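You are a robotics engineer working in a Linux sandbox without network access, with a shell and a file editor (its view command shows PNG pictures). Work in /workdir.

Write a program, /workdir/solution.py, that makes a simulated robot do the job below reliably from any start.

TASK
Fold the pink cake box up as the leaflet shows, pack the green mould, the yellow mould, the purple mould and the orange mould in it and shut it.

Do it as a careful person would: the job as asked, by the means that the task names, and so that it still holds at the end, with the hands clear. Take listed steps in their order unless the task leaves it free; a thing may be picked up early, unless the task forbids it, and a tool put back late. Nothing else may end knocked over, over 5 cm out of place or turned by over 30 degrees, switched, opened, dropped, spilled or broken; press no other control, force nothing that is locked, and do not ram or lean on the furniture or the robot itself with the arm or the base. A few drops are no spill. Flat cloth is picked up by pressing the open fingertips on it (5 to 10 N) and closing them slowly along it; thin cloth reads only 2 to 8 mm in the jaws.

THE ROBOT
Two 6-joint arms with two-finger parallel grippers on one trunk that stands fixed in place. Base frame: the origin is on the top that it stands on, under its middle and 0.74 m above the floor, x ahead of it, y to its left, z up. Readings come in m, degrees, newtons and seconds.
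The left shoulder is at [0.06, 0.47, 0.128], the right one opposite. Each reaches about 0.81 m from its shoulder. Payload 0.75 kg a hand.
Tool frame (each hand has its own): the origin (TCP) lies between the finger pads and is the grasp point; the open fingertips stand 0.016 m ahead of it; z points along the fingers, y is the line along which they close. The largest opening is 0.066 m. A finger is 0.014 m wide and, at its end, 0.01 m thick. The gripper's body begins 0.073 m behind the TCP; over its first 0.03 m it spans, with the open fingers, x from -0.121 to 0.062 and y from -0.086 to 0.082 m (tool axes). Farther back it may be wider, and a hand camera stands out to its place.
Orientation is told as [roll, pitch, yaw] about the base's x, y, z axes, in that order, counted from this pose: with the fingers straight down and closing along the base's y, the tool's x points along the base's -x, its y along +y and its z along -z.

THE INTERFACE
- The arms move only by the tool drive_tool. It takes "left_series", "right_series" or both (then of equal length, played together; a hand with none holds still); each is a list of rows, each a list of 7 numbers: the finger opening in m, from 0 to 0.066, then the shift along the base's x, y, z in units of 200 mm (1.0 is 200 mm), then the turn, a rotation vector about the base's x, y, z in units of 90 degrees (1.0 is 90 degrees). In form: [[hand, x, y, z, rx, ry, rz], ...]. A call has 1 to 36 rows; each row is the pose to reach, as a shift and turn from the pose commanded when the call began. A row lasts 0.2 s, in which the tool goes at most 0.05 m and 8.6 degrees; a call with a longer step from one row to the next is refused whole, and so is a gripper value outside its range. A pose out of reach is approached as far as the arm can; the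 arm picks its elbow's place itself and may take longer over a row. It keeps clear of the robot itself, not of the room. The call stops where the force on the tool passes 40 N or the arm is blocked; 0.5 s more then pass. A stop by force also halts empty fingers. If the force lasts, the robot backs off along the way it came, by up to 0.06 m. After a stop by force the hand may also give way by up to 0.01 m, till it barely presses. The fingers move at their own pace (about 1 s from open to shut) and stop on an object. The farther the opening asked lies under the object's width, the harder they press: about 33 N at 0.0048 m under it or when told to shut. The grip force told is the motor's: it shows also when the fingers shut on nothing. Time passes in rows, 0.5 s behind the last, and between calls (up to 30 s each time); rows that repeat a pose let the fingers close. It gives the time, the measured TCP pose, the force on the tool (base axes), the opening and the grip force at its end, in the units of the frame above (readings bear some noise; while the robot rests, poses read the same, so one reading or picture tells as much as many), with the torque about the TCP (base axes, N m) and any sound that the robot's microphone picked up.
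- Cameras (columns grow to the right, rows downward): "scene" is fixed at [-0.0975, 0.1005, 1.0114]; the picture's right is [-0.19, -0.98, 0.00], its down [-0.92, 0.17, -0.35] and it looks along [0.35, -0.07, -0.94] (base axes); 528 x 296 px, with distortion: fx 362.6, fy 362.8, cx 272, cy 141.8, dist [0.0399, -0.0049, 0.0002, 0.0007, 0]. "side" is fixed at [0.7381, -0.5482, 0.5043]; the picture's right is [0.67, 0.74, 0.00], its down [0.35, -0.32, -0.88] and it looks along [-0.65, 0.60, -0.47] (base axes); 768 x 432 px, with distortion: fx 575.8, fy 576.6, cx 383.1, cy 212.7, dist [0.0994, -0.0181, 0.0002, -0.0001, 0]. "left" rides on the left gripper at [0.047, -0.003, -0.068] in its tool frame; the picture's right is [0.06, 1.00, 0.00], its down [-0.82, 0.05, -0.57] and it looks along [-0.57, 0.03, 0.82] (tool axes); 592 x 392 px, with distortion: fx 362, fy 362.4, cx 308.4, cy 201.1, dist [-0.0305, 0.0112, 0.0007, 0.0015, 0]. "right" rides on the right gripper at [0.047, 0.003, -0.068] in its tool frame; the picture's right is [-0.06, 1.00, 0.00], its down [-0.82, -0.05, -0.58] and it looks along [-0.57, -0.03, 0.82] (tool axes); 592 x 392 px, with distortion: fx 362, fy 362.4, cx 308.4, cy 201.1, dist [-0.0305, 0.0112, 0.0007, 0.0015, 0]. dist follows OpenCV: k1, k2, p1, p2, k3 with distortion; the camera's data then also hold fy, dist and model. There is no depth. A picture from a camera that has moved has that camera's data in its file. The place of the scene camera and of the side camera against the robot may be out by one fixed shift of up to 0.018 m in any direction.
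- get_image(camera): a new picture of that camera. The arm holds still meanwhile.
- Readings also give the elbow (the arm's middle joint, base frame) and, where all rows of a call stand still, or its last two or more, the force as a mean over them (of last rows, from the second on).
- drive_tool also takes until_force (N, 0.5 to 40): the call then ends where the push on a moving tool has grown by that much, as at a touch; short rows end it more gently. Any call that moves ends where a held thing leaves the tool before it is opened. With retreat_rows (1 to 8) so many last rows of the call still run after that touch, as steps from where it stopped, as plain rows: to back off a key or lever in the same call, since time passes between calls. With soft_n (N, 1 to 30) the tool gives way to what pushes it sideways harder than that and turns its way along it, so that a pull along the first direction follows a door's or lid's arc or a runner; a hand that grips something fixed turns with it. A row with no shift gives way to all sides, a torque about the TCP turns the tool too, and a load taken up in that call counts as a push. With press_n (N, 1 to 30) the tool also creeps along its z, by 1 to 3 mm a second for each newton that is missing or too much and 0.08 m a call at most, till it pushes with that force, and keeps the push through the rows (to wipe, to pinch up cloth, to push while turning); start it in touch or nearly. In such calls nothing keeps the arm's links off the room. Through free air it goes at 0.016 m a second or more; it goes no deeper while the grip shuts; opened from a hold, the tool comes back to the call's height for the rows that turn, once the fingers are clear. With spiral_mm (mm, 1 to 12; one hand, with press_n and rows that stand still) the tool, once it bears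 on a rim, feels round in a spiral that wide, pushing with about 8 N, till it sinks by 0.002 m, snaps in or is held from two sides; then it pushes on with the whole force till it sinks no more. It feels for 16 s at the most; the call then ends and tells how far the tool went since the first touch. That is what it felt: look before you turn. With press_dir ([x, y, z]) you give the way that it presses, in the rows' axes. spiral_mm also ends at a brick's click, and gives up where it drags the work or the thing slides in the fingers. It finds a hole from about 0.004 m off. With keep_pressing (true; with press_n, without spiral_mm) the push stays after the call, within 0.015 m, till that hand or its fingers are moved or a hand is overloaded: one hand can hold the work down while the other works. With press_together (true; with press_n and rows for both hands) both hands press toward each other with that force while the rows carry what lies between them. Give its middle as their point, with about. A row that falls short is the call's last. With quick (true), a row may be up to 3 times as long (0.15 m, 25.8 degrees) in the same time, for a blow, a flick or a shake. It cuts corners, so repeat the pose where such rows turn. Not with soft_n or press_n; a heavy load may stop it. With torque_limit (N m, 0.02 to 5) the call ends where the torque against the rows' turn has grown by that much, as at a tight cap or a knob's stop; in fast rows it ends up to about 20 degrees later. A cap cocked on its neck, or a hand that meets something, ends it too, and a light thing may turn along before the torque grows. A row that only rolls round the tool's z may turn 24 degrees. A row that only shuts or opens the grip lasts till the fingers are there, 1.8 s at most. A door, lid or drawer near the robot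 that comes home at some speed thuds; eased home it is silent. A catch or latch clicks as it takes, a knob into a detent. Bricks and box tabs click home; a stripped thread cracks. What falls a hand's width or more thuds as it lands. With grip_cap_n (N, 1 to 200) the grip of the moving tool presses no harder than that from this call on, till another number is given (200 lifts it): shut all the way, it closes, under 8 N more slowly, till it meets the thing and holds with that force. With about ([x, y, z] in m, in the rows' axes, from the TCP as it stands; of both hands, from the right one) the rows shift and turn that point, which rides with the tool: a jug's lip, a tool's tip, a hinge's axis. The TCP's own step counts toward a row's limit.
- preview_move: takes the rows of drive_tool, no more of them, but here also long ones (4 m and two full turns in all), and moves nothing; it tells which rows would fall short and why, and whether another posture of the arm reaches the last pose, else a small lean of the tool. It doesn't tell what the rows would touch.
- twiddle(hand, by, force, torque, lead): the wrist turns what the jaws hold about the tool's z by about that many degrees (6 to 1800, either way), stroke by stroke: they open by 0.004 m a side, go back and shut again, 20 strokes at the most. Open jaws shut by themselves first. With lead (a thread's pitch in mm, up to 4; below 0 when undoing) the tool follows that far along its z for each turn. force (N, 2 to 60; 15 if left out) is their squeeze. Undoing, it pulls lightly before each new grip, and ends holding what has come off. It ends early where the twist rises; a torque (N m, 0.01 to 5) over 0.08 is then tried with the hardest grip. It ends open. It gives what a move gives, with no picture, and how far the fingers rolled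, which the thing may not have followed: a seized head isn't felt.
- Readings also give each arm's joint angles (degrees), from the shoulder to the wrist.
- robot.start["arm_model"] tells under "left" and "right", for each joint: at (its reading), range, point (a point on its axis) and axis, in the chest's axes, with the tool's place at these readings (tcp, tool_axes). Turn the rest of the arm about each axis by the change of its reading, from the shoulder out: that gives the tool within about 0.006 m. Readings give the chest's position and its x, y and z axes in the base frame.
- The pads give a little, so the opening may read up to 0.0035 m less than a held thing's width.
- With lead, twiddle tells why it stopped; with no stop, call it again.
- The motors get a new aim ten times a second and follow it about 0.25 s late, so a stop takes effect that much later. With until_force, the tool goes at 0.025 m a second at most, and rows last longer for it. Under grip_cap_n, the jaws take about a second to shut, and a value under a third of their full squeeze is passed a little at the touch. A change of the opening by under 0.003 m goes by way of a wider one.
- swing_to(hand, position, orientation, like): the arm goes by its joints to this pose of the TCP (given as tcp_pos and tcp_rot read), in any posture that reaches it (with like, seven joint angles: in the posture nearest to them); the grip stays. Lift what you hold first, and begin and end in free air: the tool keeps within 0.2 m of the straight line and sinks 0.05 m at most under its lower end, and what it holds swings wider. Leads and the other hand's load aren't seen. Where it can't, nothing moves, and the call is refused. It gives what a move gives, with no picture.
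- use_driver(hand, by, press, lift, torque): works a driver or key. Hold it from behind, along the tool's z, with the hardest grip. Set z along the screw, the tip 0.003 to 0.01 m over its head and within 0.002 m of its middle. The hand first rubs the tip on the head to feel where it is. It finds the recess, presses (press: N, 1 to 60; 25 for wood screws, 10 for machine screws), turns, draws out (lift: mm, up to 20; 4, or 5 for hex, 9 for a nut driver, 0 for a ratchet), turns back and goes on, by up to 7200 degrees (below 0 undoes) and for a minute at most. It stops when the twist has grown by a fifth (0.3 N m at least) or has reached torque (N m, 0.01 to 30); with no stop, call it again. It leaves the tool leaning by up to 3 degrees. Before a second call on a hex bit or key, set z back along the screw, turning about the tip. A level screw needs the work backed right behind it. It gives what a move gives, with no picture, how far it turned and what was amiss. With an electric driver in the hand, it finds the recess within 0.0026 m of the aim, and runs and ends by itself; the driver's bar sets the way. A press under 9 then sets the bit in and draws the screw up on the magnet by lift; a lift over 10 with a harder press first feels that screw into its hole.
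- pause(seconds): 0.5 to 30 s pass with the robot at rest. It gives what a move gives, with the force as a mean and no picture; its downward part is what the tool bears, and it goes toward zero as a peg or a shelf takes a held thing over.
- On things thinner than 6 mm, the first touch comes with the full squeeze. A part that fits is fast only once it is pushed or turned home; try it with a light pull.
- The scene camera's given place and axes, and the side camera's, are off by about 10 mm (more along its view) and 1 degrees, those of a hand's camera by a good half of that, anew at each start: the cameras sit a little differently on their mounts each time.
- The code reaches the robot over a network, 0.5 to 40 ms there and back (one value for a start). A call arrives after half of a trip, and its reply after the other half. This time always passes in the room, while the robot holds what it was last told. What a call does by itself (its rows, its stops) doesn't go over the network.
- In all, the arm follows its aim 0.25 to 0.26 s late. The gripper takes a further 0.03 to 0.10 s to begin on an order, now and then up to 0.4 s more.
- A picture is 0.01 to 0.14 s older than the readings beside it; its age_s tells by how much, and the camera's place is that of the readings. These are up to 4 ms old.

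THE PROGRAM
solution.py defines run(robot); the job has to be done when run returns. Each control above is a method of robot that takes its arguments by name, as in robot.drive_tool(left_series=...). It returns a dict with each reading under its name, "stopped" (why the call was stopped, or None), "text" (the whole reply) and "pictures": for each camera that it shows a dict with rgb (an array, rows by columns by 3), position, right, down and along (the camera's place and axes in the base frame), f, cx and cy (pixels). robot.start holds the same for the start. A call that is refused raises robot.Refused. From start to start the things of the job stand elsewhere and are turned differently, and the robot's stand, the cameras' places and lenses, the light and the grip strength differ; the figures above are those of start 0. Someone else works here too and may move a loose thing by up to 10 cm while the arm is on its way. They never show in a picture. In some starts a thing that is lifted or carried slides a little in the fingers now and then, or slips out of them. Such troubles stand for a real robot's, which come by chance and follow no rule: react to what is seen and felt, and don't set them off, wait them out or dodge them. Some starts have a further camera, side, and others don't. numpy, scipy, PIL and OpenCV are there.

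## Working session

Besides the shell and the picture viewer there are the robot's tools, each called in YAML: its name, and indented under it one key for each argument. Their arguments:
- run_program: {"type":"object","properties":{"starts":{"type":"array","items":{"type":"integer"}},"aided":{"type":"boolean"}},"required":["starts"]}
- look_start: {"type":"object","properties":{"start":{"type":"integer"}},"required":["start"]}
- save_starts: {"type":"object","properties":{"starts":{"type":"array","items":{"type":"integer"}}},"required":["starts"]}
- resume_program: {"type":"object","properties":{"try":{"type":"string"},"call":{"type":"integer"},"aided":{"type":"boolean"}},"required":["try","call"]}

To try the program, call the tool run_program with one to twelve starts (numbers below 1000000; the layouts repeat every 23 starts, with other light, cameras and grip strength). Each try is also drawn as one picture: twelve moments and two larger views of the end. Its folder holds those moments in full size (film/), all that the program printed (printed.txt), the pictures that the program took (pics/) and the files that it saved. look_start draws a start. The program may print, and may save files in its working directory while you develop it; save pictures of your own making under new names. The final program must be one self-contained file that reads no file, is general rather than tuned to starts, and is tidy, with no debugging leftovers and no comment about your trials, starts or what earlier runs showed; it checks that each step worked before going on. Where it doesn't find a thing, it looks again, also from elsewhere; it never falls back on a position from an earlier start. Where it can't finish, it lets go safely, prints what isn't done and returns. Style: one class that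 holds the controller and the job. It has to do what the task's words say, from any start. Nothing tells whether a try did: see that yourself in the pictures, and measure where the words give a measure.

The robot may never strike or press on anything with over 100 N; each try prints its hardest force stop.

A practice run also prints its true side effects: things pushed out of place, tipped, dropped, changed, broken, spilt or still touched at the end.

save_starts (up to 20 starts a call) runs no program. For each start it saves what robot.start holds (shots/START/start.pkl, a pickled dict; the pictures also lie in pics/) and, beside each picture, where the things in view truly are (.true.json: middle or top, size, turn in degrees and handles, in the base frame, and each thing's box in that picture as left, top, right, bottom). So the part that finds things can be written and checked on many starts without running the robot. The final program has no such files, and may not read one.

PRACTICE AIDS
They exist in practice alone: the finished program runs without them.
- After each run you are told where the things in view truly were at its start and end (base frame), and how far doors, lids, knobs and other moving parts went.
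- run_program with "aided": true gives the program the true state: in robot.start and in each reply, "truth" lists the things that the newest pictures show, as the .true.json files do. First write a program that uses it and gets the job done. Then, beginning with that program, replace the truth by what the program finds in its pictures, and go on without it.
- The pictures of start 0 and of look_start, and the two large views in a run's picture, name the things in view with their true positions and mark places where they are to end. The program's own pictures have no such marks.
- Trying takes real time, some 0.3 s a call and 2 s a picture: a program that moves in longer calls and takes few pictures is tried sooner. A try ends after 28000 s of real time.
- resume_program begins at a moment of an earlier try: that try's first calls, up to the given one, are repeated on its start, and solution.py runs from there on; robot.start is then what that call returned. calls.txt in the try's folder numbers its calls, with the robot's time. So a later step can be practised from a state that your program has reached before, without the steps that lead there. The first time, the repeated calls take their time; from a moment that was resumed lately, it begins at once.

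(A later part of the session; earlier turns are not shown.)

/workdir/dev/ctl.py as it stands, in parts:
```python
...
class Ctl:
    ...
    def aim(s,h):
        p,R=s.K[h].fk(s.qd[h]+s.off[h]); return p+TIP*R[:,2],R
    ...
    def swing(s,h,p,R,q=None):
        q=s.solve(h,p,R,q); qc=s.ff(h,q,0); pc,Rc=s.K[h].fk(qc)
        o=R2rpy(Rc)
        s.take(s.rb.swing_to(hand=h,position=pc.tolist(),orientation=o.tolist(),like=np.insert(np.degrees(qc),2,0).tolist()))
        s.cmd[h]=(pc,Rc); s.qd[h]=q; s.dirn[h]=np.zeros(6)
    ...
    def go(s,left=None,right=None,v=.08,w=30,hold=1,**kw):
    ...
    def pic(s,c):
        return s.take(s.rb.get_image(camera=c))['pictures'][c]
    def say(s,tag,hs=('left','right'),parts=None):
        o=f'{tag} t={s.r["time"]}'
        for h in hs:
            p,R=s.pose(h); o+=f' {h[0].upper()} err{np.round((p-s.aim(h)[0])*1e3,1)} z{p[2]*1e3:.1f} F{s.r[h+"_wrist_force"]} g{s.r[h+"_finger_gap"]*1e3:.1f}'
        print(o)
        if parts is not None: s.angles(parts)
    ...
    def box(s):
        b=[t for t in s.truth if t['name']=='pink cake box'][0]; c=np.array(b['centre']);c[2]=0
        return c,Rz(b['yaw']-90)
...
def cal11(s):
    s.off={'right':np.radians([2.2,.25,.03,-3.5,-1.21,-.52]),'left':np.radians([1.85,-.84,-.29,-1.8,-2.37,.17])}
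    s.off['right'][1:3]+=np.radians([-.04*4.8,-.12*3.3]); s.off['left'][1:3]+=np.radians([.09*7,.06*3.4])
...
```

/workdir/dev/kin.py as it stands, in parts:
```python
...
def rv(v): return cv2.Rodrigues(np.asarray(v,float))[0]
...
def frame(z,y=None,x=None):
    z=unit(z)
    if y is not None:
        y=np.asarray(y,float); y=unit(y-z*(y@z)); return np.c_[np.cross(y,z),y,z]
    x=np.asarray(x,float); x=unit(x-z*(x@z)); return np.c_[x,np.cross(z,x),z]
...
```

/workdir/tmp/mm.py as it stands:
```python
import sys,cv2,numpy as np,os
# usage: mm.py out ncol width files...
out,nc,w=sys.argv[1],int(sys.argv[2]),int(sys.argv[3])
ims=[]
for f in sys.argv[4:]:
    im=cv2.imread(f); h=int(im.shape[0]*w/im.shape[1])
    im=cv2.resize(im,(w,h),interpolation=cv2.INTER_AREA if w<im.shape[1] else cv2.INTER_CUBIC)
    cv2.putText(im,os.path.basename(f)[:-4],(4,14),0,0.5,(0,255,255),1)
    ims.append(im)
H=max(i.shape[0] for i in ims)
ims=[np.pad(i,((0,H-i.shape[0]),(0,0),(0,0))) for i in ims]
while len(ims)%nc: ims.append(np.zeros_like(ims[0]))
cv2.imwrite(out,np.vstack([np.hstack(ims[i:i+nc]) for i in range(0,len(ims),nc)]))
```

View /workdir/tmp/v.png

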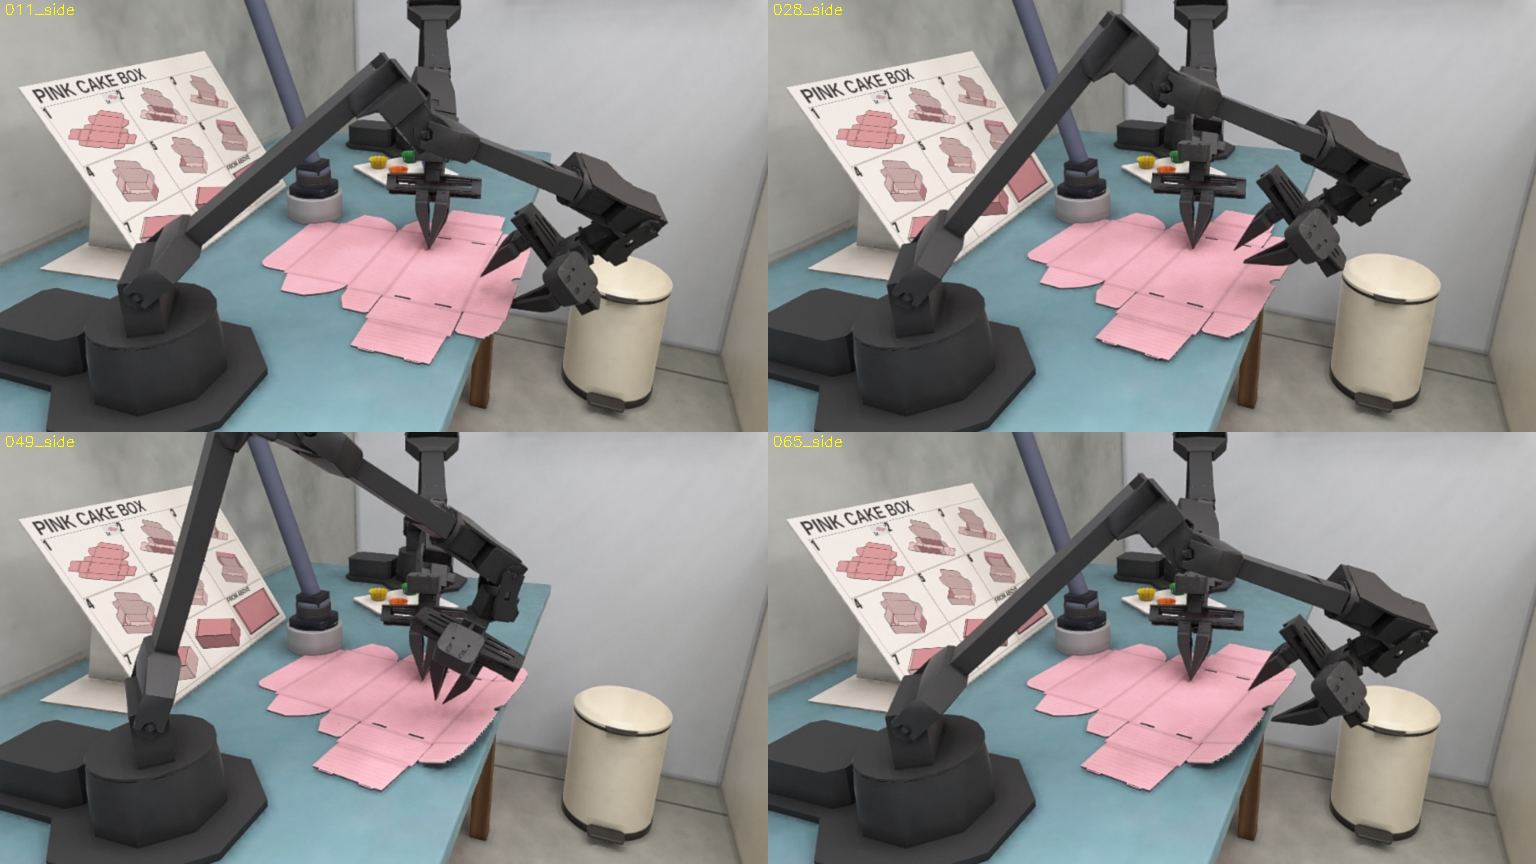

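```bash
cd /workdir; python3 tmp/mm.py tmp/v.png 3 592 runs/018_start11/pics/0{07,16,24,34,44}_right.png
```

```text
(no output)
```

View /workdir/tmp/v.png

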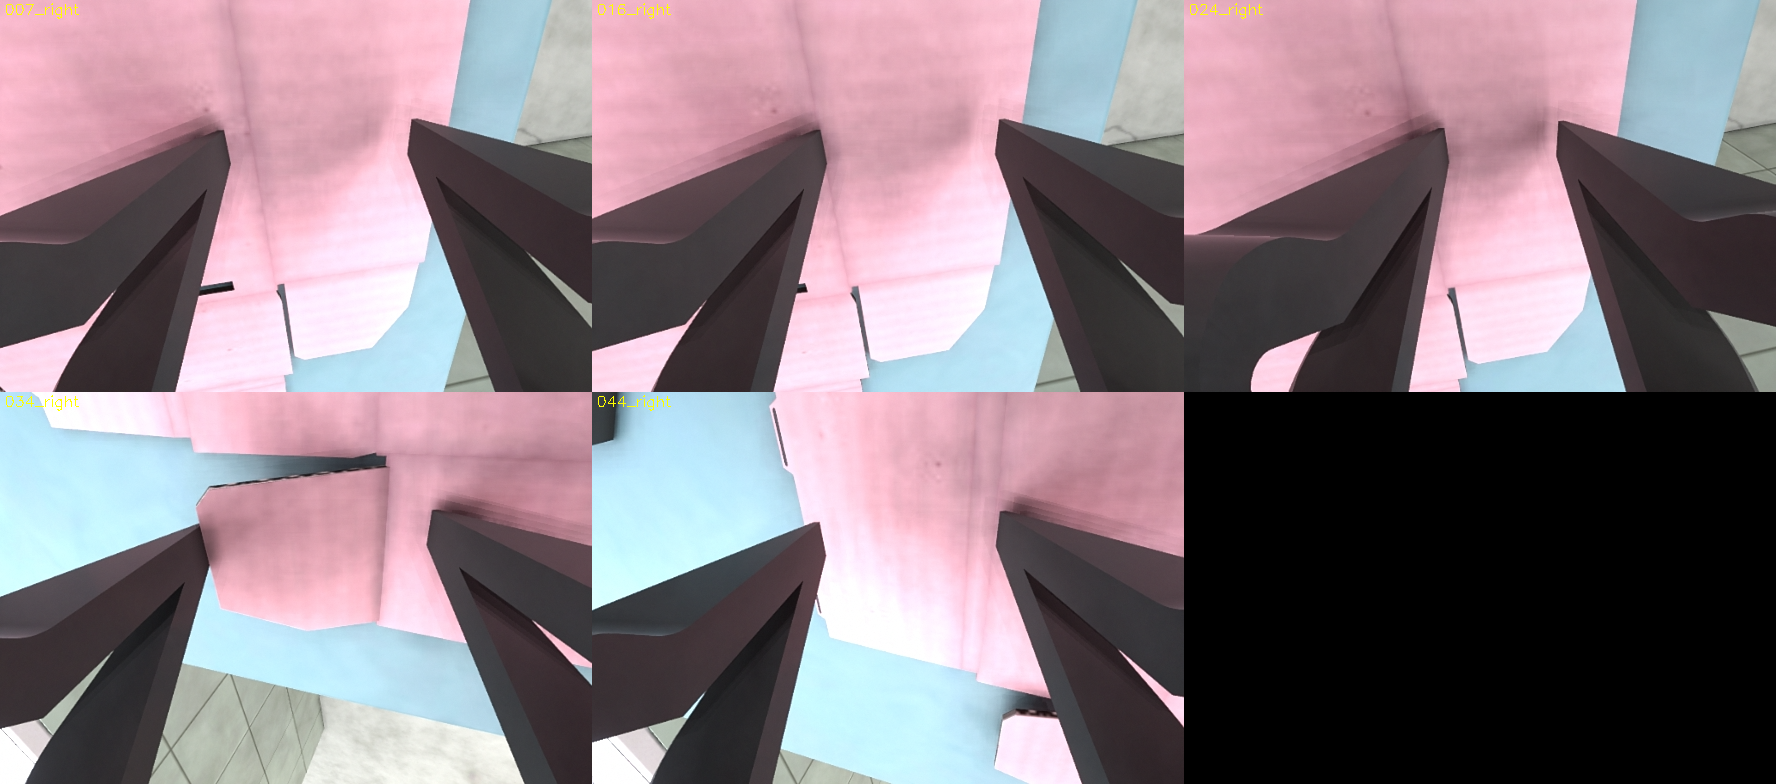

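```bash
cd /workdir/dev; cat > exp6.py <<'E'
def run(robot):
    T0=time.time()
    s=Ctl(robot); cal11(s)
    c,B=s.box(); W=lambda x,y,z:c+B@np.array([x,y,z])/1000
    h='right'
    def plane(H,u,side):
        u=B@np.array([*u,0.]); ax=np.cross(u,[0,0,1]); H=W(*H,0)
        def wp(r,z,t,g,off=0,f=0,cmd=None):
            Q=rv(ax*np.radians(t)); R=Q@frame([0,0,-1],y=u*side)
            return (H+u*r/1e3+[0,0,z/1e3]+Q@u*off/1e3,R,g/1e3 if cmd is None else cmd,[0,0,-f])
        return wp
    def lift(H,u,L,side,name,cap,P,top,t0=1.8,first=True,m=3):
        wp=plane(H,u,side); g=min(66,L+m+4); r=L+m-g
        if first: s.swing(h,*wp(r,50,-t0,g,g/2)[:2])
        s.go(right=[wp(r,20,-t0,g,g/2),wp(r,7,-t0,g,g/2)],grip_cap_n=200)
        s.go(right=[wp(r,3,-t0,g,g/2),wp(r,3,-t0,g,g/2,P)],v=.02); s.say(' dn',[h])
        g-=m; s.gap[h]=0
        s.go(right=[wp(r,3,-t0,g,g/2,P,0)],hold=3,grip_cap_n=cap); s.say(' sq',[h]); print('   ff',s.r[h+'_finger_force'])
        for t in top:
            s.go(right=[wp(r,3+10*np.sin(np.radians(t)),t,g,g/2,P,0)],w=40,hold=0); s.say(f' up{t}',[h],''); print('   ff',s.r[h+'_finger_force'])
        return wp
    wp=lift((78,-105),(0,-1),49,-1,'left front ear',6,12,[20,35])
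    s.pic('side')
    s.go(right=[wp(0,12,20,0)],hold=3,grip_cap_n=200); s.say('pinch',[h],'')
    s.go(right=[wp(0,10,0,0)]); s.say('pinch',[h],''); s.pic('side')
    p,R=s.aim(h); H=W(54,0,1.5); ax=-B[:,1]
    for a in (20,35,50):
        Q=rv(ax*np.radians(a)); s.go(right=[(H+Q@(p-H),Q@R,0)]); s.say(f'wall{a}',[h],'')
    s.pic('side')
    s.go(right=[(None,None,.02)]); p,R=s.aim(h); s.go(right=[(p-R[:,2]*.06,R,.02)]); s.say('free',[h],'')
    c,B=s.box()
    wp=plane((54,-30),(1,0),1)
    s.swing(h,*wp(30,80,0,66)[:2])
    s.go(right=[wp(-3,30,0,66,33),wp(-3,8,0,66,33),wp(-3,3,0,66,33,12)],v=.05); s.say('dn',[h],'')
    s.gap[h]=0
    s.go(right=[wp(-3,3,0,56,28,12,0)],hold=3,grip_cap_n=12); s.say('sq',[h],'')
    for t in (15,30):
        s.go(right=[wp(-3,3+10*np.sin(np.radians(t)),t,50,25,12,0)],w=40,hold=0); s.say(f' up{t}',[h],'')
    s.go(right=[wp(-3,14,20,0)],hold=3,grip_cap_n=200); s.say('pinch',[h],''); s.pic('side')
    for t in (0,25,45):
        s.go(right=[wp(-30*np.sin(np.radians(t)),1.5+30*np.cos(np.radians(t)),t,0)] if t else [wp(0,12,0,0)]); s.say(f'over{t}',[h],'')
    s.pic('side')
    s.go(right=[wp(0,30,0,0),wp(0,30,0,40),wp(0,80,0,40)]); s.say('free',[h],'')
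    print(time.time()-T0)
E
cat kin.py ctl.py exp6.py > ../solution.py
```

```text
(no output)
```

run_program:
  starts: [11]
  aided: true

```text
start 11: the program crashed; ended at 27 s after 21 calls; force stops 0; side effects: none; picture: runs/019_start11/film.png
truly, at the start (base frame, m): pink cake box middle [0.222, -0.118, 0.002], turned 89.0 degrees; mould middle [0.07, 0.339, 0.02], turned -129.0 degrees; pink cake box inside top [0.218, -0.118, 0.003], turned 89.0 degrees; mould middle [0.017, 0.274, 0.02], turned -122.0 degrees; mould middle [0.135, 0.286, 0.02], turned -115.0 degrees; mould middle [0.083, 0.221, 0.02], turned -108.0 degrees; pink cake box left inner wall middle [0.218, -0.317, 0.002], turned to 0.0 degrees (shut 90.0, open 0.0); pink cake box left front ear middle [0.3, -0.248, 0.002], turned to -0.0 degrees (shut 90.0, open 0.0); pink cake box left wall top middle [0.218, -0.286, 0.002], turned to 0.0 degrees (shut 90.0, open 0.0); pink cake box left outer wall middle [0.219, -0.255, 0.002], turned to -0.0 degrees (shut 90.0, open 0.0); small white board middle [0.076, 0.28, 0.005], turned -129.0 degrees; pink cake box right inner wall middle [0.226, 0.08, 0.002], turned to 0.0 degrees (shut 90.0, open 0.0); pink cake box left back ear middle [0.139, -0.245, 0.002], turned to 0.0 degrees (shut 90.0, open 0.0); pink cake box right wall top middle [0.225, 0.05, 0.002], turned to 0.0 degrees (shut 90.0, open 0.0); pink cake box front wall middle [0.304, -0.12, 0.002], turned to -0.0 degrees (shut 90.0, open 0.0); pink cake box right front ear middle [0.305, 0.009, 0.002], turned to -0.0 degrees (shut 90.0, open 0.0)
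truly, at the end (base frame, m): pink cake box middle [0.221, -0.113, 0.002], turned 90.0 degrees; mould middle [0.07, 0.339, 0.02], turned -129.0 degrees; pink cake box inside top [0.217, -0.113, 0.003], turned 90.0 degrees; mould middle [0.017, 0.274, 0.02], turned -122.0 degrees; mould middle [0.135, 0.286, 0.02], turned -115.0 degrees; mould middle [0.083, 0.221, 0.02], turned -108.0 degrees; pink cake box front wall middle [0.303, -0.113, 0.002], turned to 0.1 degrees (shut 90.0, open 0.0); pink cake box left front ear middle [0.302, -0.241, 0.007], turned to 14.5 degrees (shut 90.0, open 0.0); pink cake box left outer wall middle [0.222, -0.25, 0.002], turned to 0.1 degrees (shut 90.0, open 0.0); pink cake box left wall top middle [0.222, -0.281, 0.002], turned to -0.0 degrees (shut 90.0, open 0.0); pink cake box back wall middle [0.139, -0.113, 0.002], turned to -0.0 degrees (shut 90.0, open 0.0); pink cake box right front ear middle [0.301, 0.016, 0.002], turned to 0.0 degrees (shut 90.0, open 0.0); pink cake box left back ear middle [0.141, -0.242, 0.002], turned to 0.2 degrees (shut 90.0, open 0.0); pink cake box left inner wall middle [0.222, -0.312, 0.002], turned to -0.0 degrees (shut 90.0, open 0.0); pink cake box right outer wall middle [0.221, 0.023, 0.002], turned to 0.0 degrees (shut 90.0, open 0.0); pink cake box right wall top middle [0.221, 0.055, 0.002], turned to 0.0 degrees (shut 90.0, open 0.0)
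truly, parts that move: pink cake box left inner wall turns from 90 (shut) to 0 (open) degrees: 0 at the start, 0 to 0 on the way, -0 at the end; pink cake box left front ear turns from 90 (shut) to 0 (open) degrees: -0 at the start, -0 to 42.7 on the way, 14.5 at the end; pink cake box left wall top turns from 90 (shut) to 0 (open) degrees: 0 at the start, 0 to 0 on the way, -0 at the end; pink cake box left outer wall turns from 90 (shut) to 0 (open) degrees: -0 at the start, -0 to 0.1 on the way, 0.1 at the end; pink cake box right inner wall turns from 90 (shut) to 0 (open) degrees: 0 at the start, 0 to 0 on the way, 0 at the end; pink cake box left back ear turns from 90 (shut) to 0 (open) degrees: 0 at the start, 0 to 0.2 on the way, 0.2 at the end; pink cake box right wall top turns from 90 (shut) to 0 (open) degrees: 0 at the start, 0 to 0 on the way, 0 at the end; pink cake box front wall turns from 90 (shut) to 0 (open) degrees: -0 at the start, -0 to 0.1 on the way, 0.1 at the end
 dn t=4.6 R err[-0.9 -0.1  0.3] z2.4 F[0.3, -2.0, 19.8] g56.1
 sq t=5.9 R err[-1.1  0.6  0.7] z2.9 F[-6.2, -7.3, 14.9] g51.7
   ff 3.5
 up20 t=7.5 R err[-0.9  1.3 -1.2] z14.3 F[-5.2, -6.5, 11.7] g50.2
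    box[0.222, -0.118, 0.002] y89.0 t0 LFE=25 
   ff 5.0
 up35 t=9.0 R err[-1.1  3.1 -2. ] z22.0 F[-5.2, -8.3, 14.0] g48.0
    box[0.222, -0.118, 0.002] y89.0 t0 LFE=43 
   ff 6.0
pinch t=10.7 R err[-0.4  0.3 -0.7] z11.3 F[5.3, 8.1, -1.4] g0.0
    box[0.22, -0.113, 0.002] y90.0 t0 LFE=16 
pinch t=12.3 R err[ 0.4 -0.5 -0.9] z9.1 F[5.4, 6.8, -1.9] g0.0
    box[0.22, -0.113, 0.002] y90.0 t0 LFE=15 
wall20 t=13.8 R err[-0.5  0.9  0.1] z17.9 F[5.2, 7.2, -2.4] g0.0
    box[0.22, -0.113, 0.002] y90.0 t0 LFE=14 
wall35 t=15.2 R err[-0.3 -0.7 -1.5] z20.8 F[1.8, -0.4, 2.1] g0.0
    box[0.22, -0.113, 0.002] y90.0 t0 LFE=14 
wall50 t=16.5 R err[-0.5 -0.9 -1.1] z24.3 F[2.1, 1.4, 3.9] g0.0
    box[0.22, -0.113, 0.002] y90.0 t0 LFE=14 
free t=19.6 R err[-0.8  0.5  0.7] z64.6 F[1.6, -0.5, -6.2] g19.9
    box[0.22, -0.113, 0.002] y90.0 t0 LFE=14 
dn t=24.7 R err[-0.8 -1.5  0.3] z3.3 F[-3.2, -3.0, 16.4] g66.2
    box[0.22, -0.113, 0.002] y90.0 t0 LFE=14 
sq t=26.0 R err[ 0.5 -1.5  0.7] z3.7 F[2.9, 2.2, 7.7] g52.2
    box[0.22, -0.113, 0.002] y90.0 t0 LFE=14 
 up15 t=27.3 R err[-4.5 -2.1 -2.9] z9.2 F[1.1, 3.2, 5.2] g30.5
    box[0.221, -0.113, 0.002] y90.0 t0 LFE=14 
  unreachable right [ 0.288 -0.143  0.031] 0.0049 [ 65.  14. 116. -30.  45. 174.]
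  unreachable right [ 0.285 -0.143  0.034] 0.0503 [ 69.  13. 119. -41.  45. 174.]
Traceback (most recent call last):
  File "solution.py", line 194, in run
    s.go(right=[wp(-3,3+10*np.sin(np.radians(t)),t,50,25,12,0)],w=40,hold=0); s.say(f' up{t}',[h],'')
    ~~~~^^^^^^^^^^^^^^^^^^^^^^^^^^^^^^^^^^^^^^^^^^^^^^^^^^^^^^^^^^^^^^^^^^^^
  File "solution.py", line 122, in go
    r=s.take(s.rb.drive_tool(**args,**kw))
             ~~~~~~~~~~~~~~~^^^^^^^^^^^^^
Refused: row 2 steps farther than a row can; nothing moved
```

```bash
cd /workdir; python3 tmp/mm.py tmp/v.png 2 768 $(ls runs/019*/pics/*_side.png | tail -n +2)
```

```text
(no output)
```

View /workdir/tmp/v.png

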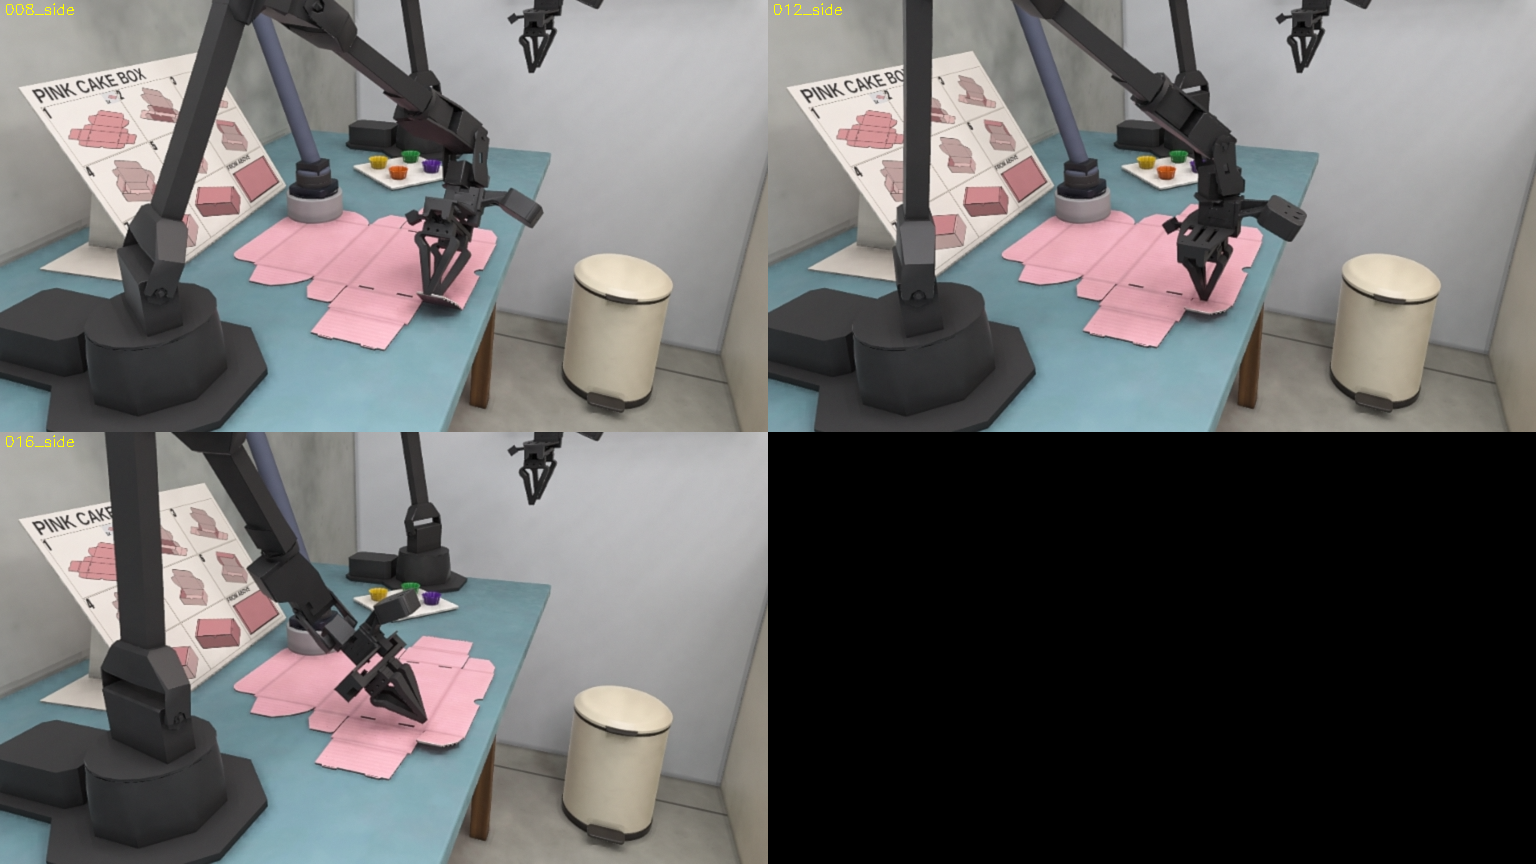

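```bash
cd /workdir; cat > solution.py <<'E'
import time
def run(robot):
    t=time.time(); print('begin',time.strftime('%H:%M:%S'))
    robot.pause(seconds=20); t1=time.time()
    robot.drive_tool(right_series=[[.066,0,0,.005*i,0,0,0] for i in range(36)]); t2=time.time()
    robot.get_image(camera='right'); t3=time.time()
    robot.get_image(camera='scene'); t4=time.time()
    print('pause20 %.1f drive7.7 %.1f hand %.1f scene %.1f'%(t1-t,t2-t1,t3-t2,t4-t3),time.strftime('%H:%M:%S'))
    raise SystemError('timing only')
E
```

```text
(no output)
```

run_program:
  starts: [0,9,11,1,2,3]
  aided: true

```text
start 0: the program crashed; ended at 23 s after 4 calls; force stops 0; side effects: none; picture: runs/020_start0/film.png
truly, at the start (base frame, m): pink cake box middle [0.222, -0.044, 0.002], turned 75.0 degrees; mould middle [0.104, 0.311, 0.02], turned -109.0 degrees; pink cake box inside top [0.218, -0.043, 0.003], turned 75.0 degrees; mould middle [0.077, 0.231, 0.02], turned -102.0 degrees; mould middle [0.184, 0.284, 0.02], turned -95.0 degrees; mould middle [0.157, 0.204, 0.02], turned -88.0 degrees; pink cake box right front ear middle [0.333, 0.059, 0.002], turned to -0.0 degrees (shut 90.0, open 0.0); pink cake box right outer wall middle [0.258, 0.088, 0.002], turned to -0.0 degrees (shut 90.0, open 0.0); pink cake box front wall middle [0.301, -0.065, 0.002], turned to -0.0 degrees (shut 90.0, open 0.0); pink cake box right wall top middle [0.266, 0.118, 0.002], turned to 0.0 degrees (shut 90.0, open 0.0); pink cake box right inner wall middle [0.274, 0.148, 0.002], turned to 0.0 degrees (shut 90.0, open 0.0); pink cake box right back ear middle [0.178, 0.101, 0.002], turned to 0.0 degrees (shut 90.0, open 0.0); pink cake box back wall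 middle [0.143, -0.023, 0.002], turned to -0.0 degrees (shut 90.0, open 0.0); pink cake box left front ear middle [0.267, -0.189, 0.002], turned to -0.0 degrees (shut 90.0, open 0.0); pink cake box right lid wing middle [0.095, 0.111, 0.002], turned to 0.0 degrees (shut 90.0, open 0.0); pink cake box left outer wall middle [0.187, -0.176, 0.002], turned to -0.0 degrees (shut 90.0, open 0.0)
truly, at the end (base frame, m): pink cake box middle [0.222, -0.044, 0.002], turned 75.0 degrees; mould middle [0.104, 0.311, 0.02], turned -109.0 degrees; pink cake box inside top [0.218, -0.043, 0.003], turned 75.0 degrees; mould middle [0.077, 0.231, 0.02], turned -102.0 degrees; mould middle [0.184, 0.284, 0.02], turned -95.0 degrees; mould middle [0.157, 0.204, 0.02], turned -88.0 degrees; pink cake box right front ear middle [0.333, 0.059, 0.002], turned to -0.0 degrees (shut 90.0, open 0.0); pink cake box right outer wall middle [0.258, 0.088, 0.002], turned to -0.0 degrees (shut 90.0, open 0.0); pink cake box front wall middle [0.301, -0.065, 0.002], turned to -0.0 degrees (shut 90.0, open 0.0); pink cake box right wall top middle [0.266, 0.118, 0.002], turned to 0.0 degrees (shut 90.0, open 0.0); pink cake box right inner wall middle [0.274, 0.148, 0.002], turned to 0.0 degrees (shut 90.0, open 0.0); pink cake box right back ear middle [0.178, 0.101, 0.002], turned to 0.0 degrees (shut 90.0, open 0.0); pink cake box back wall middle [0.143, -0.023, 0.002], turned to -0.0 degrees (shut 90.0, open 0.0); pink cake box left front ear middle [0.267, -0.189, 0.002], turned to -0.0 degrees (shut 90.0, open 0.0); pink cake box right lid wing middle [0.095, 0.111, 0.002], turned to 0.0 degrees (shut 90.0, open 0.0); pink cake box left outer wall middle [0.187, -0.176, 0.002], turned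 to -0.0 degrees (shut 90.0, open 0.0)
truly, parts that move: pink cake box right front ear turns from 90 (shut) to 0 (open) degrees: -0 at the start, -0 to -0 on the way, -0 at the end; pink cake box right outer wall turns from 90 (shut) to 0 (open) degrees: -0 at the start, -0 to -0 on the way, -0 at the end; pink cake box front wall turns from 90 (shut) to 0 (open) degrees: -0 at the start, -0 to -0 on the way, -0 at the end; pink cake box right wall top turns from 90 (shut) to 0 (open) degrees: 0 at the start, 0 to 0 on the way, 0 at the end; pink cake box right inner wall turns from 90 (shut) to 0 (open) degrees: 0 at the start, 0 to 0 on the way, 0 at the end; pink cake box right back ear turns from 90 (shut) to 0 (open) degrees: 0 at the start, 0 to 0 on the way, 0 at the end; pink cake box back wall turns from 90 (shut) to 0 (open) degrees: -0 at the start, -0 to -0 on the way, -0 at the end; pink cake box left front ear turns from 90 (shut) to 0 (open) degrees: -0 at the start, -0 to -0 on the way, -0 at the end
begin 10:22:58
pause20 18.1 drive7.7 3.6 hand 1.4 scene 0.8 10:23:22
Traceback (most recent call last):
  File "solution.py", line 9, in run
    raise SystemError('timing only')
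SystemError: timing only

start 9: the program crashed; ended at 28 s after 4 calls; force stops 0; side effects: none; picture: runs/020_start9/film.png
truly, at the start (base frame, m): pink cake box middle [0.29, 0.056, 0.002], turned 105.0 degrees; mould middle [0.124, 0.333, 0.021], turned -166.0 degrees; pink cake box inside top [0.287, 0.055, 0.003], turned 105.0 degrees; mould middle [0.042, 0.313, 0.021], turned -159.0 degrees; mould middle [0.143, 0.251, 0.021], turned -152.0 degrees; mould middle [0.062, 0.231, 0.021], turned -145.0 degrees; pink cake box right inner wall middle [0.239, 0.248, 0.002], turned to 0.0 degrees (shut 90.0, open 0.0); pink cake box right front ear middle [0.335, 0.201, 0.002], turned to -0.0 degrees (shut 90.0, open 0.0); pink cake box right wall top middle [0.247, 0.218, 0.002], turned to -0.0 degrees (shut 90.0, open 0.0); pink cake box left inner wall middle [0.342, -0.136, 0.002], turned to -0.0 degrees (shut 90.0, open 0.0); pink cake box right outer wall middle [0.255, 0.188, 0.002], turned to -0.0 degrees (shut 90.0, open 0.0); pink cake box left wall top middle [0.334, -0.106, 0.002], turned to -0.0 degrees (shut 90.0, open 0.0); small white board middle [0.093, 0.282, 0.005], turned -166.0 degrees; pink cake box left outer wall middle [0.326, -0.076, 0.002], turned to -0.0 degrees (shut 90.0, open 0.0); pink cake box right back ear middle [0.179, 0.159, 0.002], turned to 0.0 degrees (shut 90.0, open 0.0)
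truly, at the end (base frame, m): pink cake box middle [0.29, 0.056, 0.002], turned 105.0 degrees; mould middle [0.124, 0.333, 0.021], turned -166.0 degrees; pink cake box inside top [0.287, 0.055, 0.003], turned 105.0 degrees; mould middle [0.042, 0.313, 0.021], turned -159.0 degrees; mould middle [0.143, 0.251, 0.021], turned -152.0 degrees; mould middle [0.062, 0.231, 0.021], turned -145.0 degrees; pink cake box right inner wall middle [0.239, 0.248, 0.002], turned to 0.0 degrees (shut 90.0, open 0.0); pink cake box right front ear middle [0.335, 0.201, 0.002], turned to -0.0 degrees (shut 90.0, open 0.0); pink cake box right wall top middle [0.247, 0.218, 0.002], turned to -0.0 degrees (shut 90.0, open 0.0); pink cake box right outer wall middle [0.255, 0.188, 0.002], turned to -0.0 degrees (shut 90.0, open 0.0); pink cake box left inner wall middle [0.342, -0.136, 0.002], turned to -0.0 degrees (shut 90.0, open 0.0); pink cake box left wall top middle [0.334, -0.106, 0.002], turned to -0.0 degrees (shut 90.0, open 0.0); small white board middle [0.093, 0.282, 0.005], turned -166.0 degrees; pink cake box right back ear middle [0.179, 0.159, 0.002], turned to 0.0 degrees (shut 90.0, open 0.0)
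truly, parts that move: pink cake box right inner wall turns from 90 (shut) to 0 (open) degrees: 0 at the start, 0 to 0 on the way, 0 at the end; pink cake box right front ear turns from 90 (shut) to 0 (open) degrees: -0 at the start, -0 to -0 on the way, -0 at the end; pink cake box right wall top turns from 90 (shut) to 0 (open) degrees: -0 at the start, -0 to -0 on the way, -0 at the end; pink cake box left inner wall turns from 90 (shut) to 0 (open) degrees: -0 at the start, -0 to -0 on the way, -0 at the end; pink cake box right outer wall turns from 90 (shut) to 0 (open) degrees: -0 at the start, -0 to -0 on the way, -0 at the end; pink cake box left wall top turns from 90 (shut) to 0 (open) degrees: -0 at the start, -0 to -0 on the way, -0 at the end; pink cake box left outer wall turns from 90 (shut) to 0 (open) degrees: -0 at the start, -0 to -0 on the way, -0 at the end; pink cake box right back ear turns from 90 (shut) to 0 (open) degrees: 0 at the start, 0 to 0 on the way, 0 at the end
begin 10:23:21
pause20 17.6 drive7.7 7.3 hand 1.5 scene 0.7 10:23:48
Traceback (most recent call last):
  File "solution.py", line 9, in run
    raise SystemError('timing only')
SystemError: timing only

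start 11: the program crashed; ended at 28 s after 4 calls; force stops 0; side effects: none; picture: runs/020_start11/film.png
truly, at the start (base frame, m): pink cake box middle [0.222, -0.118, 0.002], turned 89.0 degrees; mould middle [0.07, 0.339, 0.02], turned -129.0 degrees; pink cake box inside top [0.218, -0.118, 0.003], turned 89.0 degrees; mould middle [0.017, 0.274, 0.02], turned -122.0 degrees; mould middle [0.135, 0.286, 0.02], turned -115.0 degrees; mould middle [0.083, 0.221, 0.02], turned -108.0 degrees; pink cake box left inner wall middle [0.218, -0.317, 0.002], turned to 0.0 degrees (shut 90.0, open 0.0); pink cake box left front ear middle [0.3, -0.248, 0.002], turned to -0.0 degrees (shut 90.0, open 0.0); pink cake box left wall top middle [0.218, -0.286, 0.002], turned to 0.0 degrees (shut 90.0, open 0.0); pink cake box left outer wall middle [0.219, -0.255, 0.002], turned to -0.0 degrees (shut 90.0, open 0.0); small white board middle [0.076, 0.28, 0.005], turned -129.0 degrees; pink cake box right inner wall middle [0.226, 0.08, 0.002], turned to 0.0 degrees (shut 90.0, open 0.0); pink cake box left back ear middle [0.139, -0.245, 0.002], turned to 0.0 degrees (shut 90.0, open 0.0); pink cake box right wall top middle [0.225, 0.05, 0.002], turned to 0.0 degrees (shut 90.0, open 0.0); pink cake box front wall middle [0.304, -0.12, 0.002], turned to -0.0 degrees (shut 90.0, open 0.0); pink cake box right front ear middle [0.305, 0.009, 0.002], turned to -0.0 degrees (shut 90.0, open 0.0)
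truly, at the end (base frame, m): pink cake box middle [0.222, -0.118, 0.002], turned 89.0 degrees; mould middle [0.07, 0.339, 0.02], turned -129.0 degrees; pink cake box inside top [0.218, -0.118, 0.003], turned 89.0 degrees; mould middle [0.017, 0.274, 0.02], turned -122.0 degrees; mould middle [0.135, 0.286, 0.02], turned -115.0 degrees; mould middle [0.083, 0.221, 0.02], turned -108.0 degrees; pink cake box left inner wall middle [0.218, -0.317, 0.002], turned to 0.0 degrees (shut 90.0, open 0.0); pink cake box left front ear middle [0.3, -0.248, 0.002], turned to -0.0 degrees (shut 90.0, open 0.0); pink cake box left wall top middle [0.218, -0.286, 0.002], turned to 0.0 degrees (shut 90.0, open 0.0); small white board middle [0.076, 0.28, 0.005], turned -129.0 degrees; pink cake box left outer wall middle [0.219, -0.255, 0.002], turned to -0.0 degrees (shut 90.0, open 0.0); pink cake box right inner wall middle [0.226, 0.08, 0.002], turned to 0.0 degrees (shut 90.0, open 0.0); pink cake box right wall top middle [0.225, 0.05, 0.002], turned to 0.0 degrees (shut 90.0, open 0.0); pink cake box left back ear middle [0.139, -0.245, 0.002], turned to 0.0 degrees (shut 90.0, open 0.0); pink cake box right front ear middle [0.305, 0.009, 0.002], turned to -0.0 degrees (shut 90.0, open 0.0); pink cake box right outer wall middle [0.225, 0.018, 0.002], turned to -0.0 degrees (shut 90.0, open 0.0)
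truly, parts that move: pink cake box left inner wall turns from 90 (shut) to 0 (open) degrees: 0 at the start, 0 to 0 on the way, 0 at the end; pink cake box left front ear turns from 90 (shut) to 0 (open) degrees: -0 at the start, -0 to -0 on the way, -0 at the end; pink cake box left wall top turns from 90 (shut) to 0 (open) degrees: 0 at the start, 0 to 0 on the way, 0 at the end; pink cake box left outer wall turns from 90 (shut) to 0 (open) degrees: -0 at the start, -0 to -0 on the way, -0 at the end; pink cake box right inner wall turns from 90 (shut) to 0 (open) degrees: 0 at the start, 0 to 0 on the way, 0 at the end; pink cake box left back ear turns from 90 (shut) to 0 (open) degrees: 0 at the start, 0 to 0 on the way, 0 at the end; pink cake box right wall top turns from 90 (shut) to 0 (open) degrees: 0 at the start, 0 to 0 on the way, 0 at the end; pink cake box front wall turns from 90 (shut) to 0 (open) degrees: -0 at the start, -0 to -0 on the way, -0 at the end
begin 10:23:21
pause20 17.4 drive7.7 7.0 hand 1.8 scene 0.8 10:23:48
Traceback (most recent call last):
  File "solution.py", line 9, in run
    raise SystemError('timing only')
SystemError: timing only

start 1: the program crashed; ended at 26 s after 4 calls; force stops 0; side effects: none; picture: runs/020_start1/film.png
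truly, at the start (base frame, m): pink cake box middle [0.217, -0.036, 0.002], turned 126.0 degrees; mould middle [0.157, 0.227, 0.02], turned 42.0 degrees; pink cake box inside top [0.214, -0.039, 0.003], turned 126.0 degrees; mould middle [0.22, 0.282, 0.02], turned 49.0 degrees; mould middle [0.101, 0.289, 0.02], turned 56.0 degrees; mould middle [0.164, 0.345, 0.02], turned 63.0 degrees; pink cake box front wall middle [0.283, 0.011, 0.002], turned to -0.0 degrees (shut 90.0, open 0.0); pink cake box left front ear middle [0.358, -0.093, 0.002], turned to -0.0 degrees (shut 90.0, open 0.0); pink cake box right front ear middle [0.207, 0.115, 0.002], turned to -0.0 degrees (shut 90.0, open 0.0); pink cake box left outer wall middle [0.297, -0.147, 0.002], turned to -0.0 degrees (shut 90.0, open 0.0); pink cake box back wall middle [0.15, -0.085, 0.002], turned to -0.0 degrees (shut 90.0, open 0.0); pink cake box right outer wall middle [0.137, 0.074, 0.002], turned to -0.0 degrees (shut 90.0, open 0.0); pink cake box left wall top middle [0.315, -0.172, 0.002], turned to 0.0 degrees (shut 90.0, open 0.0); pink cake box right wall top middle [0.119, 0.1, 0.002], turned to 0.0 degrees (shut 90.0, open 0.0); pink cake box left back ear middle [0.227, -0.188, 0.002], turned to 0.0 degrees (shut 90.0, open 0.0); pink cake box left inner wall middle [0.333, -0.197, 0.002], turned to 0.0 degrees (shut 90.0, open 0.0)
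truly, at the end (base frame, m): pink cake box middle [0.217, -0.036, 0.002], turned 126.0 degrees; mould middle [0.157, 0.227, 0.02], turned 42.0 degrees; pink cake box inside top [0.214, -0.039, 0.003], turned 126.0 degrees; mould middle [0.22, 0.282, 0.02], turned 49.0 degrees; mould middle [0.101, 0.289, 0.02], turned 56.0 degrees; mould middle [0.164, 0.345, 0.02], turned 63.0 degrees; pink cake box front wall middle [0.283, 0.011, 0.002], turned to -0.0 degrees (shut 90.0, open 0.0); pink cake box left front ear middle [0.358, -0.093, 0.002], turned to -0.0 degrees (shut 90.0, open 0.0); pink cake box right front ear middle [0.207, 0.115, 0.002], turned to -0.0 degrees (shut 90.0, open 0.0); pink cake box left outer wall middle [0.297, -0.147, 0.002], turned to -0.0 degrees (shut 90.0, open 0.0); pink cake box back wall middle [0.15, -0.085, 0.002], turned to -0.0 degrees (shut 90.0, open 0.0); pink cake box right outer wall middle [0.137, 0.074, 0.002], turned to -0.0 degrees (shut 90.0, open 0.0); pink cake box left wall top middle [0.315, -0.172, 0.002], turned to 0.0 degrees (shut 90.0, open 0.0); pink cake box right wall top middle [0.119, 0.1, 0.002], turned to 0.0 degrees (shut 90.0, open 0.0); pink cake box left back ear middle [0.227, -0.188, 0.002], turned to 0.0 degrees (shut 90.0, open 0.0); pink cake box left inner wall middle [0.333, -0.197, 0.002], turned to 0.0 degrees (shut 90.0, open 0.0)
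truly, parts that move: pink cake box front wall turns from 90 (shut) to 0 (open) degrees: -0 at the start, -0 to -0 on the way, -0 at the end; pink cake box left front ear turns from 90 (shut) to 0 (open) degrees: -0 at the start, -0 to -0 on the way, -0 at the end; pink cake box right front ear turns from 90 (shut) to 0 (open) degrees: -0 at the start, -0 to -0 on the way, -0 at the end; pink cake box left outer wall turns from 90 (shut) to 0 (open) degrees: -0 at the start, -0 to -0 on the way, -0 at the end; pink cake box back wall turns from 90 (shut) to 0 (open) degrees: -0 at the start, -0 to -0 on the way, -0 at the end; pink cake box right outer wall turns from 90 (shut) to 0 (open) degrees: -0 at the start, -0 to -0 on the way, -0 at the end; pink cake box left wall top turns from 90 (shut) to 0 (open) degrees: 0 at the start, 0 to 0 on the way, 0 at the end; pink cake box right wall top turns from 90 (shut) to 0 (open) degrees: 0 at the start, 0 to 0 on the way, 0 at the end
begin 10:22:58
pause20 18.3 drive7.7 6.4 hand 1.4 scene 0.7 10:23:25
Traceback (most recent call last):
  File "solution.py", line 9, in run
    raise SystemError('timing only')
SystemError: timing only

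start 2: the program crashed; ended at 23 s after 4 calls; force stops 0; side effects: none; picture: runs/020_start2/film.png
truly, at the start (base frame, m): pink cake box middle [0.183, -0.108, 0.002], turned 117.0 degrees; mould middle [0.136, 0.221, 0.02], turned 3.0 degrees; pink cake box inside top [0.179, -0.11, 0.003], turned 117.0 degrees; mould middle [0.22, 0.225, 0.02], turned 10.0 degrees; mould middle [0.132, 0.305, 0.02], turned 17.0 degrees; mould middle [0.215, 0.309, 0.02], turned 24.0 degrees; pink cake box front wall middle [0.256, -0.071, 0.002], turned to -0.0 degrees (shut 90.0, open 0.0); pink cake box right front ear middle [0.196, 0.043, 0.002], turned to -0.0 degrees (shut 90.0, open 0.0); pink cake box right outer wall middle [0.12, 0.013, 0.002], turned to -0.0 degrees (shut 90.0, open 0.0); pink cake box right wall top middle [0.106, 0.041, 0.002], turned to 0.0 degrees (shut 90.0, open 0.0); pink cake box left front ear middle [0.314, -0.185, 0.002], turned to -0.0 degrees (shut 90.0, open 0.0); pink cake box right inner wall middle [0.092, 0.068, 0.002], turned to 0.0 degrees (shut 90.0, open 0.0); pink cake box back wall middle [0.11, -0.146, 0.002], turned to -0.0 degrees (shut 90.0, open 0.0); pink cake box right back ear middle [0.052, -0.031, 0.002], turned to 0.0 degrees (shut 90.0, open 0.0); pink cake box left outer wall middle [0.246, -0.229, 0.002], turned to -0.0 degrees (shut 90.0, open 0.0); small white board middle [0.176, 0.265, 0.005], turned 3.0 degrees
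truly, at the end (base frame, m): pink cake box middle [0.183, -0.108, 0.002], turned 117.0 degrees; mould middle [0.136, 0.221, 0.02], turned 3.0 degrees; pink cake box inside top [0.179, -0.11, 0.003], turned 117.0 degrees; mould middle [0.22, 0.225, 0.02], turned 10.0 degrees; mould middle [0.132, 0.305, 0.02], turned 17.0 degrees; mould middle [0.215, 0.309, 0.02], turned 24.0 degrees; pink cake box front wall middle [0.256, -0.071, 0.002], turned to -0.0 degrees (shut 90.0, open 0.0); pink cake box right front ear middle [0.196, 0.043, 0.002], turned to -0.0 degrees (shut 90.0, open 0.0); pink cake box right outer wall middle [0.12, 0.013, 0.002], turned to -0.0 degrees (shut 90.0, open 0.0); pink cake box right wall top middle [0.106, 0.041, 0.002], turned to 0.0 degrees (shut 90.0, open 0.0); pink cake box left front ear middle [0.314, -0.185, 0.002], turned to -0.0 degrees (shut 90.0, open 0.0); pink cake box right inner wall middle [0.092, 0.068, 0.002], turned to 0.0 degrees (shut 90.0, open 0.0); pink cake box back wall middle [0.11, -0.146, 0.002], turned to -0.0 degrees (shut 90.0, open 0.0); pink cake box right back ear middle [0.052, -0.031, 0.002], turned to 0.0 degrees (shut 90.0, open 0.0); pink cake box left outer wall middle [0.246, -0.229, 0.002], turned to -0.0 degrees (shut 90.0, open 0.0); small white board middle [0.176, 0.265, 0.005], turned 3.0 degrees
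truly, parts that move: pink cake box front wall turns from 90 (shut) to 0 (open) degrees: -0 at the start, -0 to -0 on the way, -0 at the end; pink cake box right front ear turns from 90 (shut) to 0 (open) degrees: -0 at the start, -0 to -0 on the way, -0 at the end; pink cake box right outer wall turns from 90 (shut) to 0 (open) degrees: -0 at the start, -0 to -0 on the way, -0 at the end; pink cake box right wall top turns from 90 (shut) to 0 (open) degrees: 0 at the start, 0 to 0 on the way, 0 at the end; pink cake box left front ear turns from 90 (shut) to 0 (open) degrees: -0 at the start, -0 to -0 on the way, -0 at the end; pink cake box right inner wall turns from 90 (shut) to 0 (open) degrees: 0 at the start, 0 to 0 on the way, 0 at the end; pink cake box back wall turns from 90 (shut) to 0 (open) degrees: -0 at the start, -0 to -0 on the way, -0 at the end; pink cake box right back ear turns from 90 (shut) to 0 (open) degrees: 0 at the start, 0 to 0 on the way, 0 at the end
begin 10:22:58
pause20 18.0 drive7.7 3.8 hand 1.3 scene 0.9 10:23:22
Traceback (most recent call last):
  File "solution.py", line 9, in run
    raise SystemError('timing only')
SystemError: timing only

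start 3: the program crashed; ended at 28 s after 4 calls; force stops 0; side effects: none; picture: runs/020_start3/film.png
truly, at the start (base frame, m): pink cake box middle [0.189, -0.058, 0.002], turned 99.0 degrees; mould middle [0.146, 0.341, 0.021], turned -140.0 degrees; pink cake box inside top [0.185, -0.058, 0.003], turned 99.0 degrees; mould middle [0.082, 0.287, 0.021], turned -133.0 degrees; mould middle [0.2, 0.277, 0.021], turned -126.0 degrees; mould middle [0.136, 0.223, 0.021], turned -119.0 degrees; pink cake box left inner wall middle [0.218, -0.254, 0.002], turned to -0.0 degrees (shut 90.0, open 0.0); pink cake box left wall top middle [0.214, -0.224, 0.002], turned to -0.0 degrees (shut 90.0, open 0.0); small white board middle [0.141, 0.282, 0.005], turned -140.0 degrees; pink cake box left front ear middle [0.288, -0.173, 0.002], turned to -0.0 degrees (shut 90.0, open 0.0); pink cake box left outer wall middle [0.209, -0.193, 0.002], turned to -0.0 degrees (shut 90.0, open 0.0); pink cake box left back ear middle [0.128, -0.197, 0.002], turned to 0.0 degrees (shut 90.0, open 0.0); pink cake box right inner wall middle [0.159, 0.139, 0.002], turned to -0.0 degrees (shut 90.0, open 0.0); pink cake box right front ear middle [0.25, 0.081, 0.002], turned to -0.0 degrees (shut 90.0, open 0.0); pink cake box right wall top middle [0.164, 0.108, 0.002], turned to -0.0 degrees (shut 90.0, open 0.0)
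truly, at the end (base frame, m): pink cake box middle [0.189, -0.058, 0.002], turned 99.0 degrees; mould middle [0.146, 0.341, 0.021], turned -140.0 degrees; pink cake box inside top [0.185, -0.058, 0.003], turned 99.0 degrees; mould middle [0.082, 0.287, 0.021], turned -133.0 degrees; mould middle [0.2, 0.277, 0.021], turned -126.0 degrees; mould middle [0.136, 0.223, 0.021], turned -119.0 degrees; pink cake box left inner wall middle [0.218, -0.254, 0.002], turned to -0.0 degrees (shut 90.0, open 0.0); small white board middle [0.141, 0.282, 0.005], turned -140.0 degrees; pink cake box left wall top middle [0.214, -0.224, 0.002], turned to -0.0 degrees (shut 90.0, open 0.0); pink cake box left front ear middle [0.288, -0.173, 0.002], turned to -0.0 degrees (shut 90.0, open 0.0); pink cake box left outer wall middle [0.209, -0.193, 0.002], turned to -0.0 degrees (shut 90.0, open 0.0); pink cake box right inner wall middle [0.159, 0.139, 0.002], turned to -0.0 degrees (shut 90.0, open 0.0); pink cake box left back ear middle [0.128, -0.197, 0.002], turned to 0.0 degrees (shut 90.0, open 0.0); pink cake box right front ear middle [0.25, 0.081, 0.002], turned to -0.0 degrees (shut 90.0, open 0.0); pink cake box right wall top middle [0.164, 0.108, 0.002], turned to -0.0 degrees (shut 90.0, open 0.0)
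truly, parts that move: pink cake box left inner wall turns from 90 (shut) to 0 (open) degrees: -0 at the start, -0 to -0 on the way, -0 at the end; pink cake box left wall top turns from 90 (shut) to 0 (open) degrees: -0 at the start, -0 to -0 on the way, -0 at the end; pink cake box left front ear turns from 90 (shut) to 0 (open) degrees: -0 at the start, -0 to -0 on the way, -0 at the end; pink cake box left outer wall turns from 90 (shut) to 0 (open) degrees: -0 at the start, -0 to -0 on the way, -0 at the end; pink cake box left back ear turns from 90 (shut) to 0 (open) degrees: 0 at the start, 0 to 0 on the way, 0 at the end; pink cake box right inner wall turns from 90 (shut) to 0 (open) degrees: -0 at the start, -0 to -0 on the way, -0 at the end; pink cake box right front ear turns from 90 (shut) to 0 (open) degrees: -0 at the start, -0 to -0 on the way, -0 at the end; pink cake box right wall top turns from 90 (shut) to 0 (open) degrees: -0 at the start, -0 to -0 on the way, -0 at the end
begin 10:22:58
pause20 18.2 drive7.7 7.9 hand 1.7 scene 0.8 10:23:27
Traceback (most recent call last):
  File "solution.py", line 9, in run
    raise SystemError('timing only')
SystemError: timing only
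```

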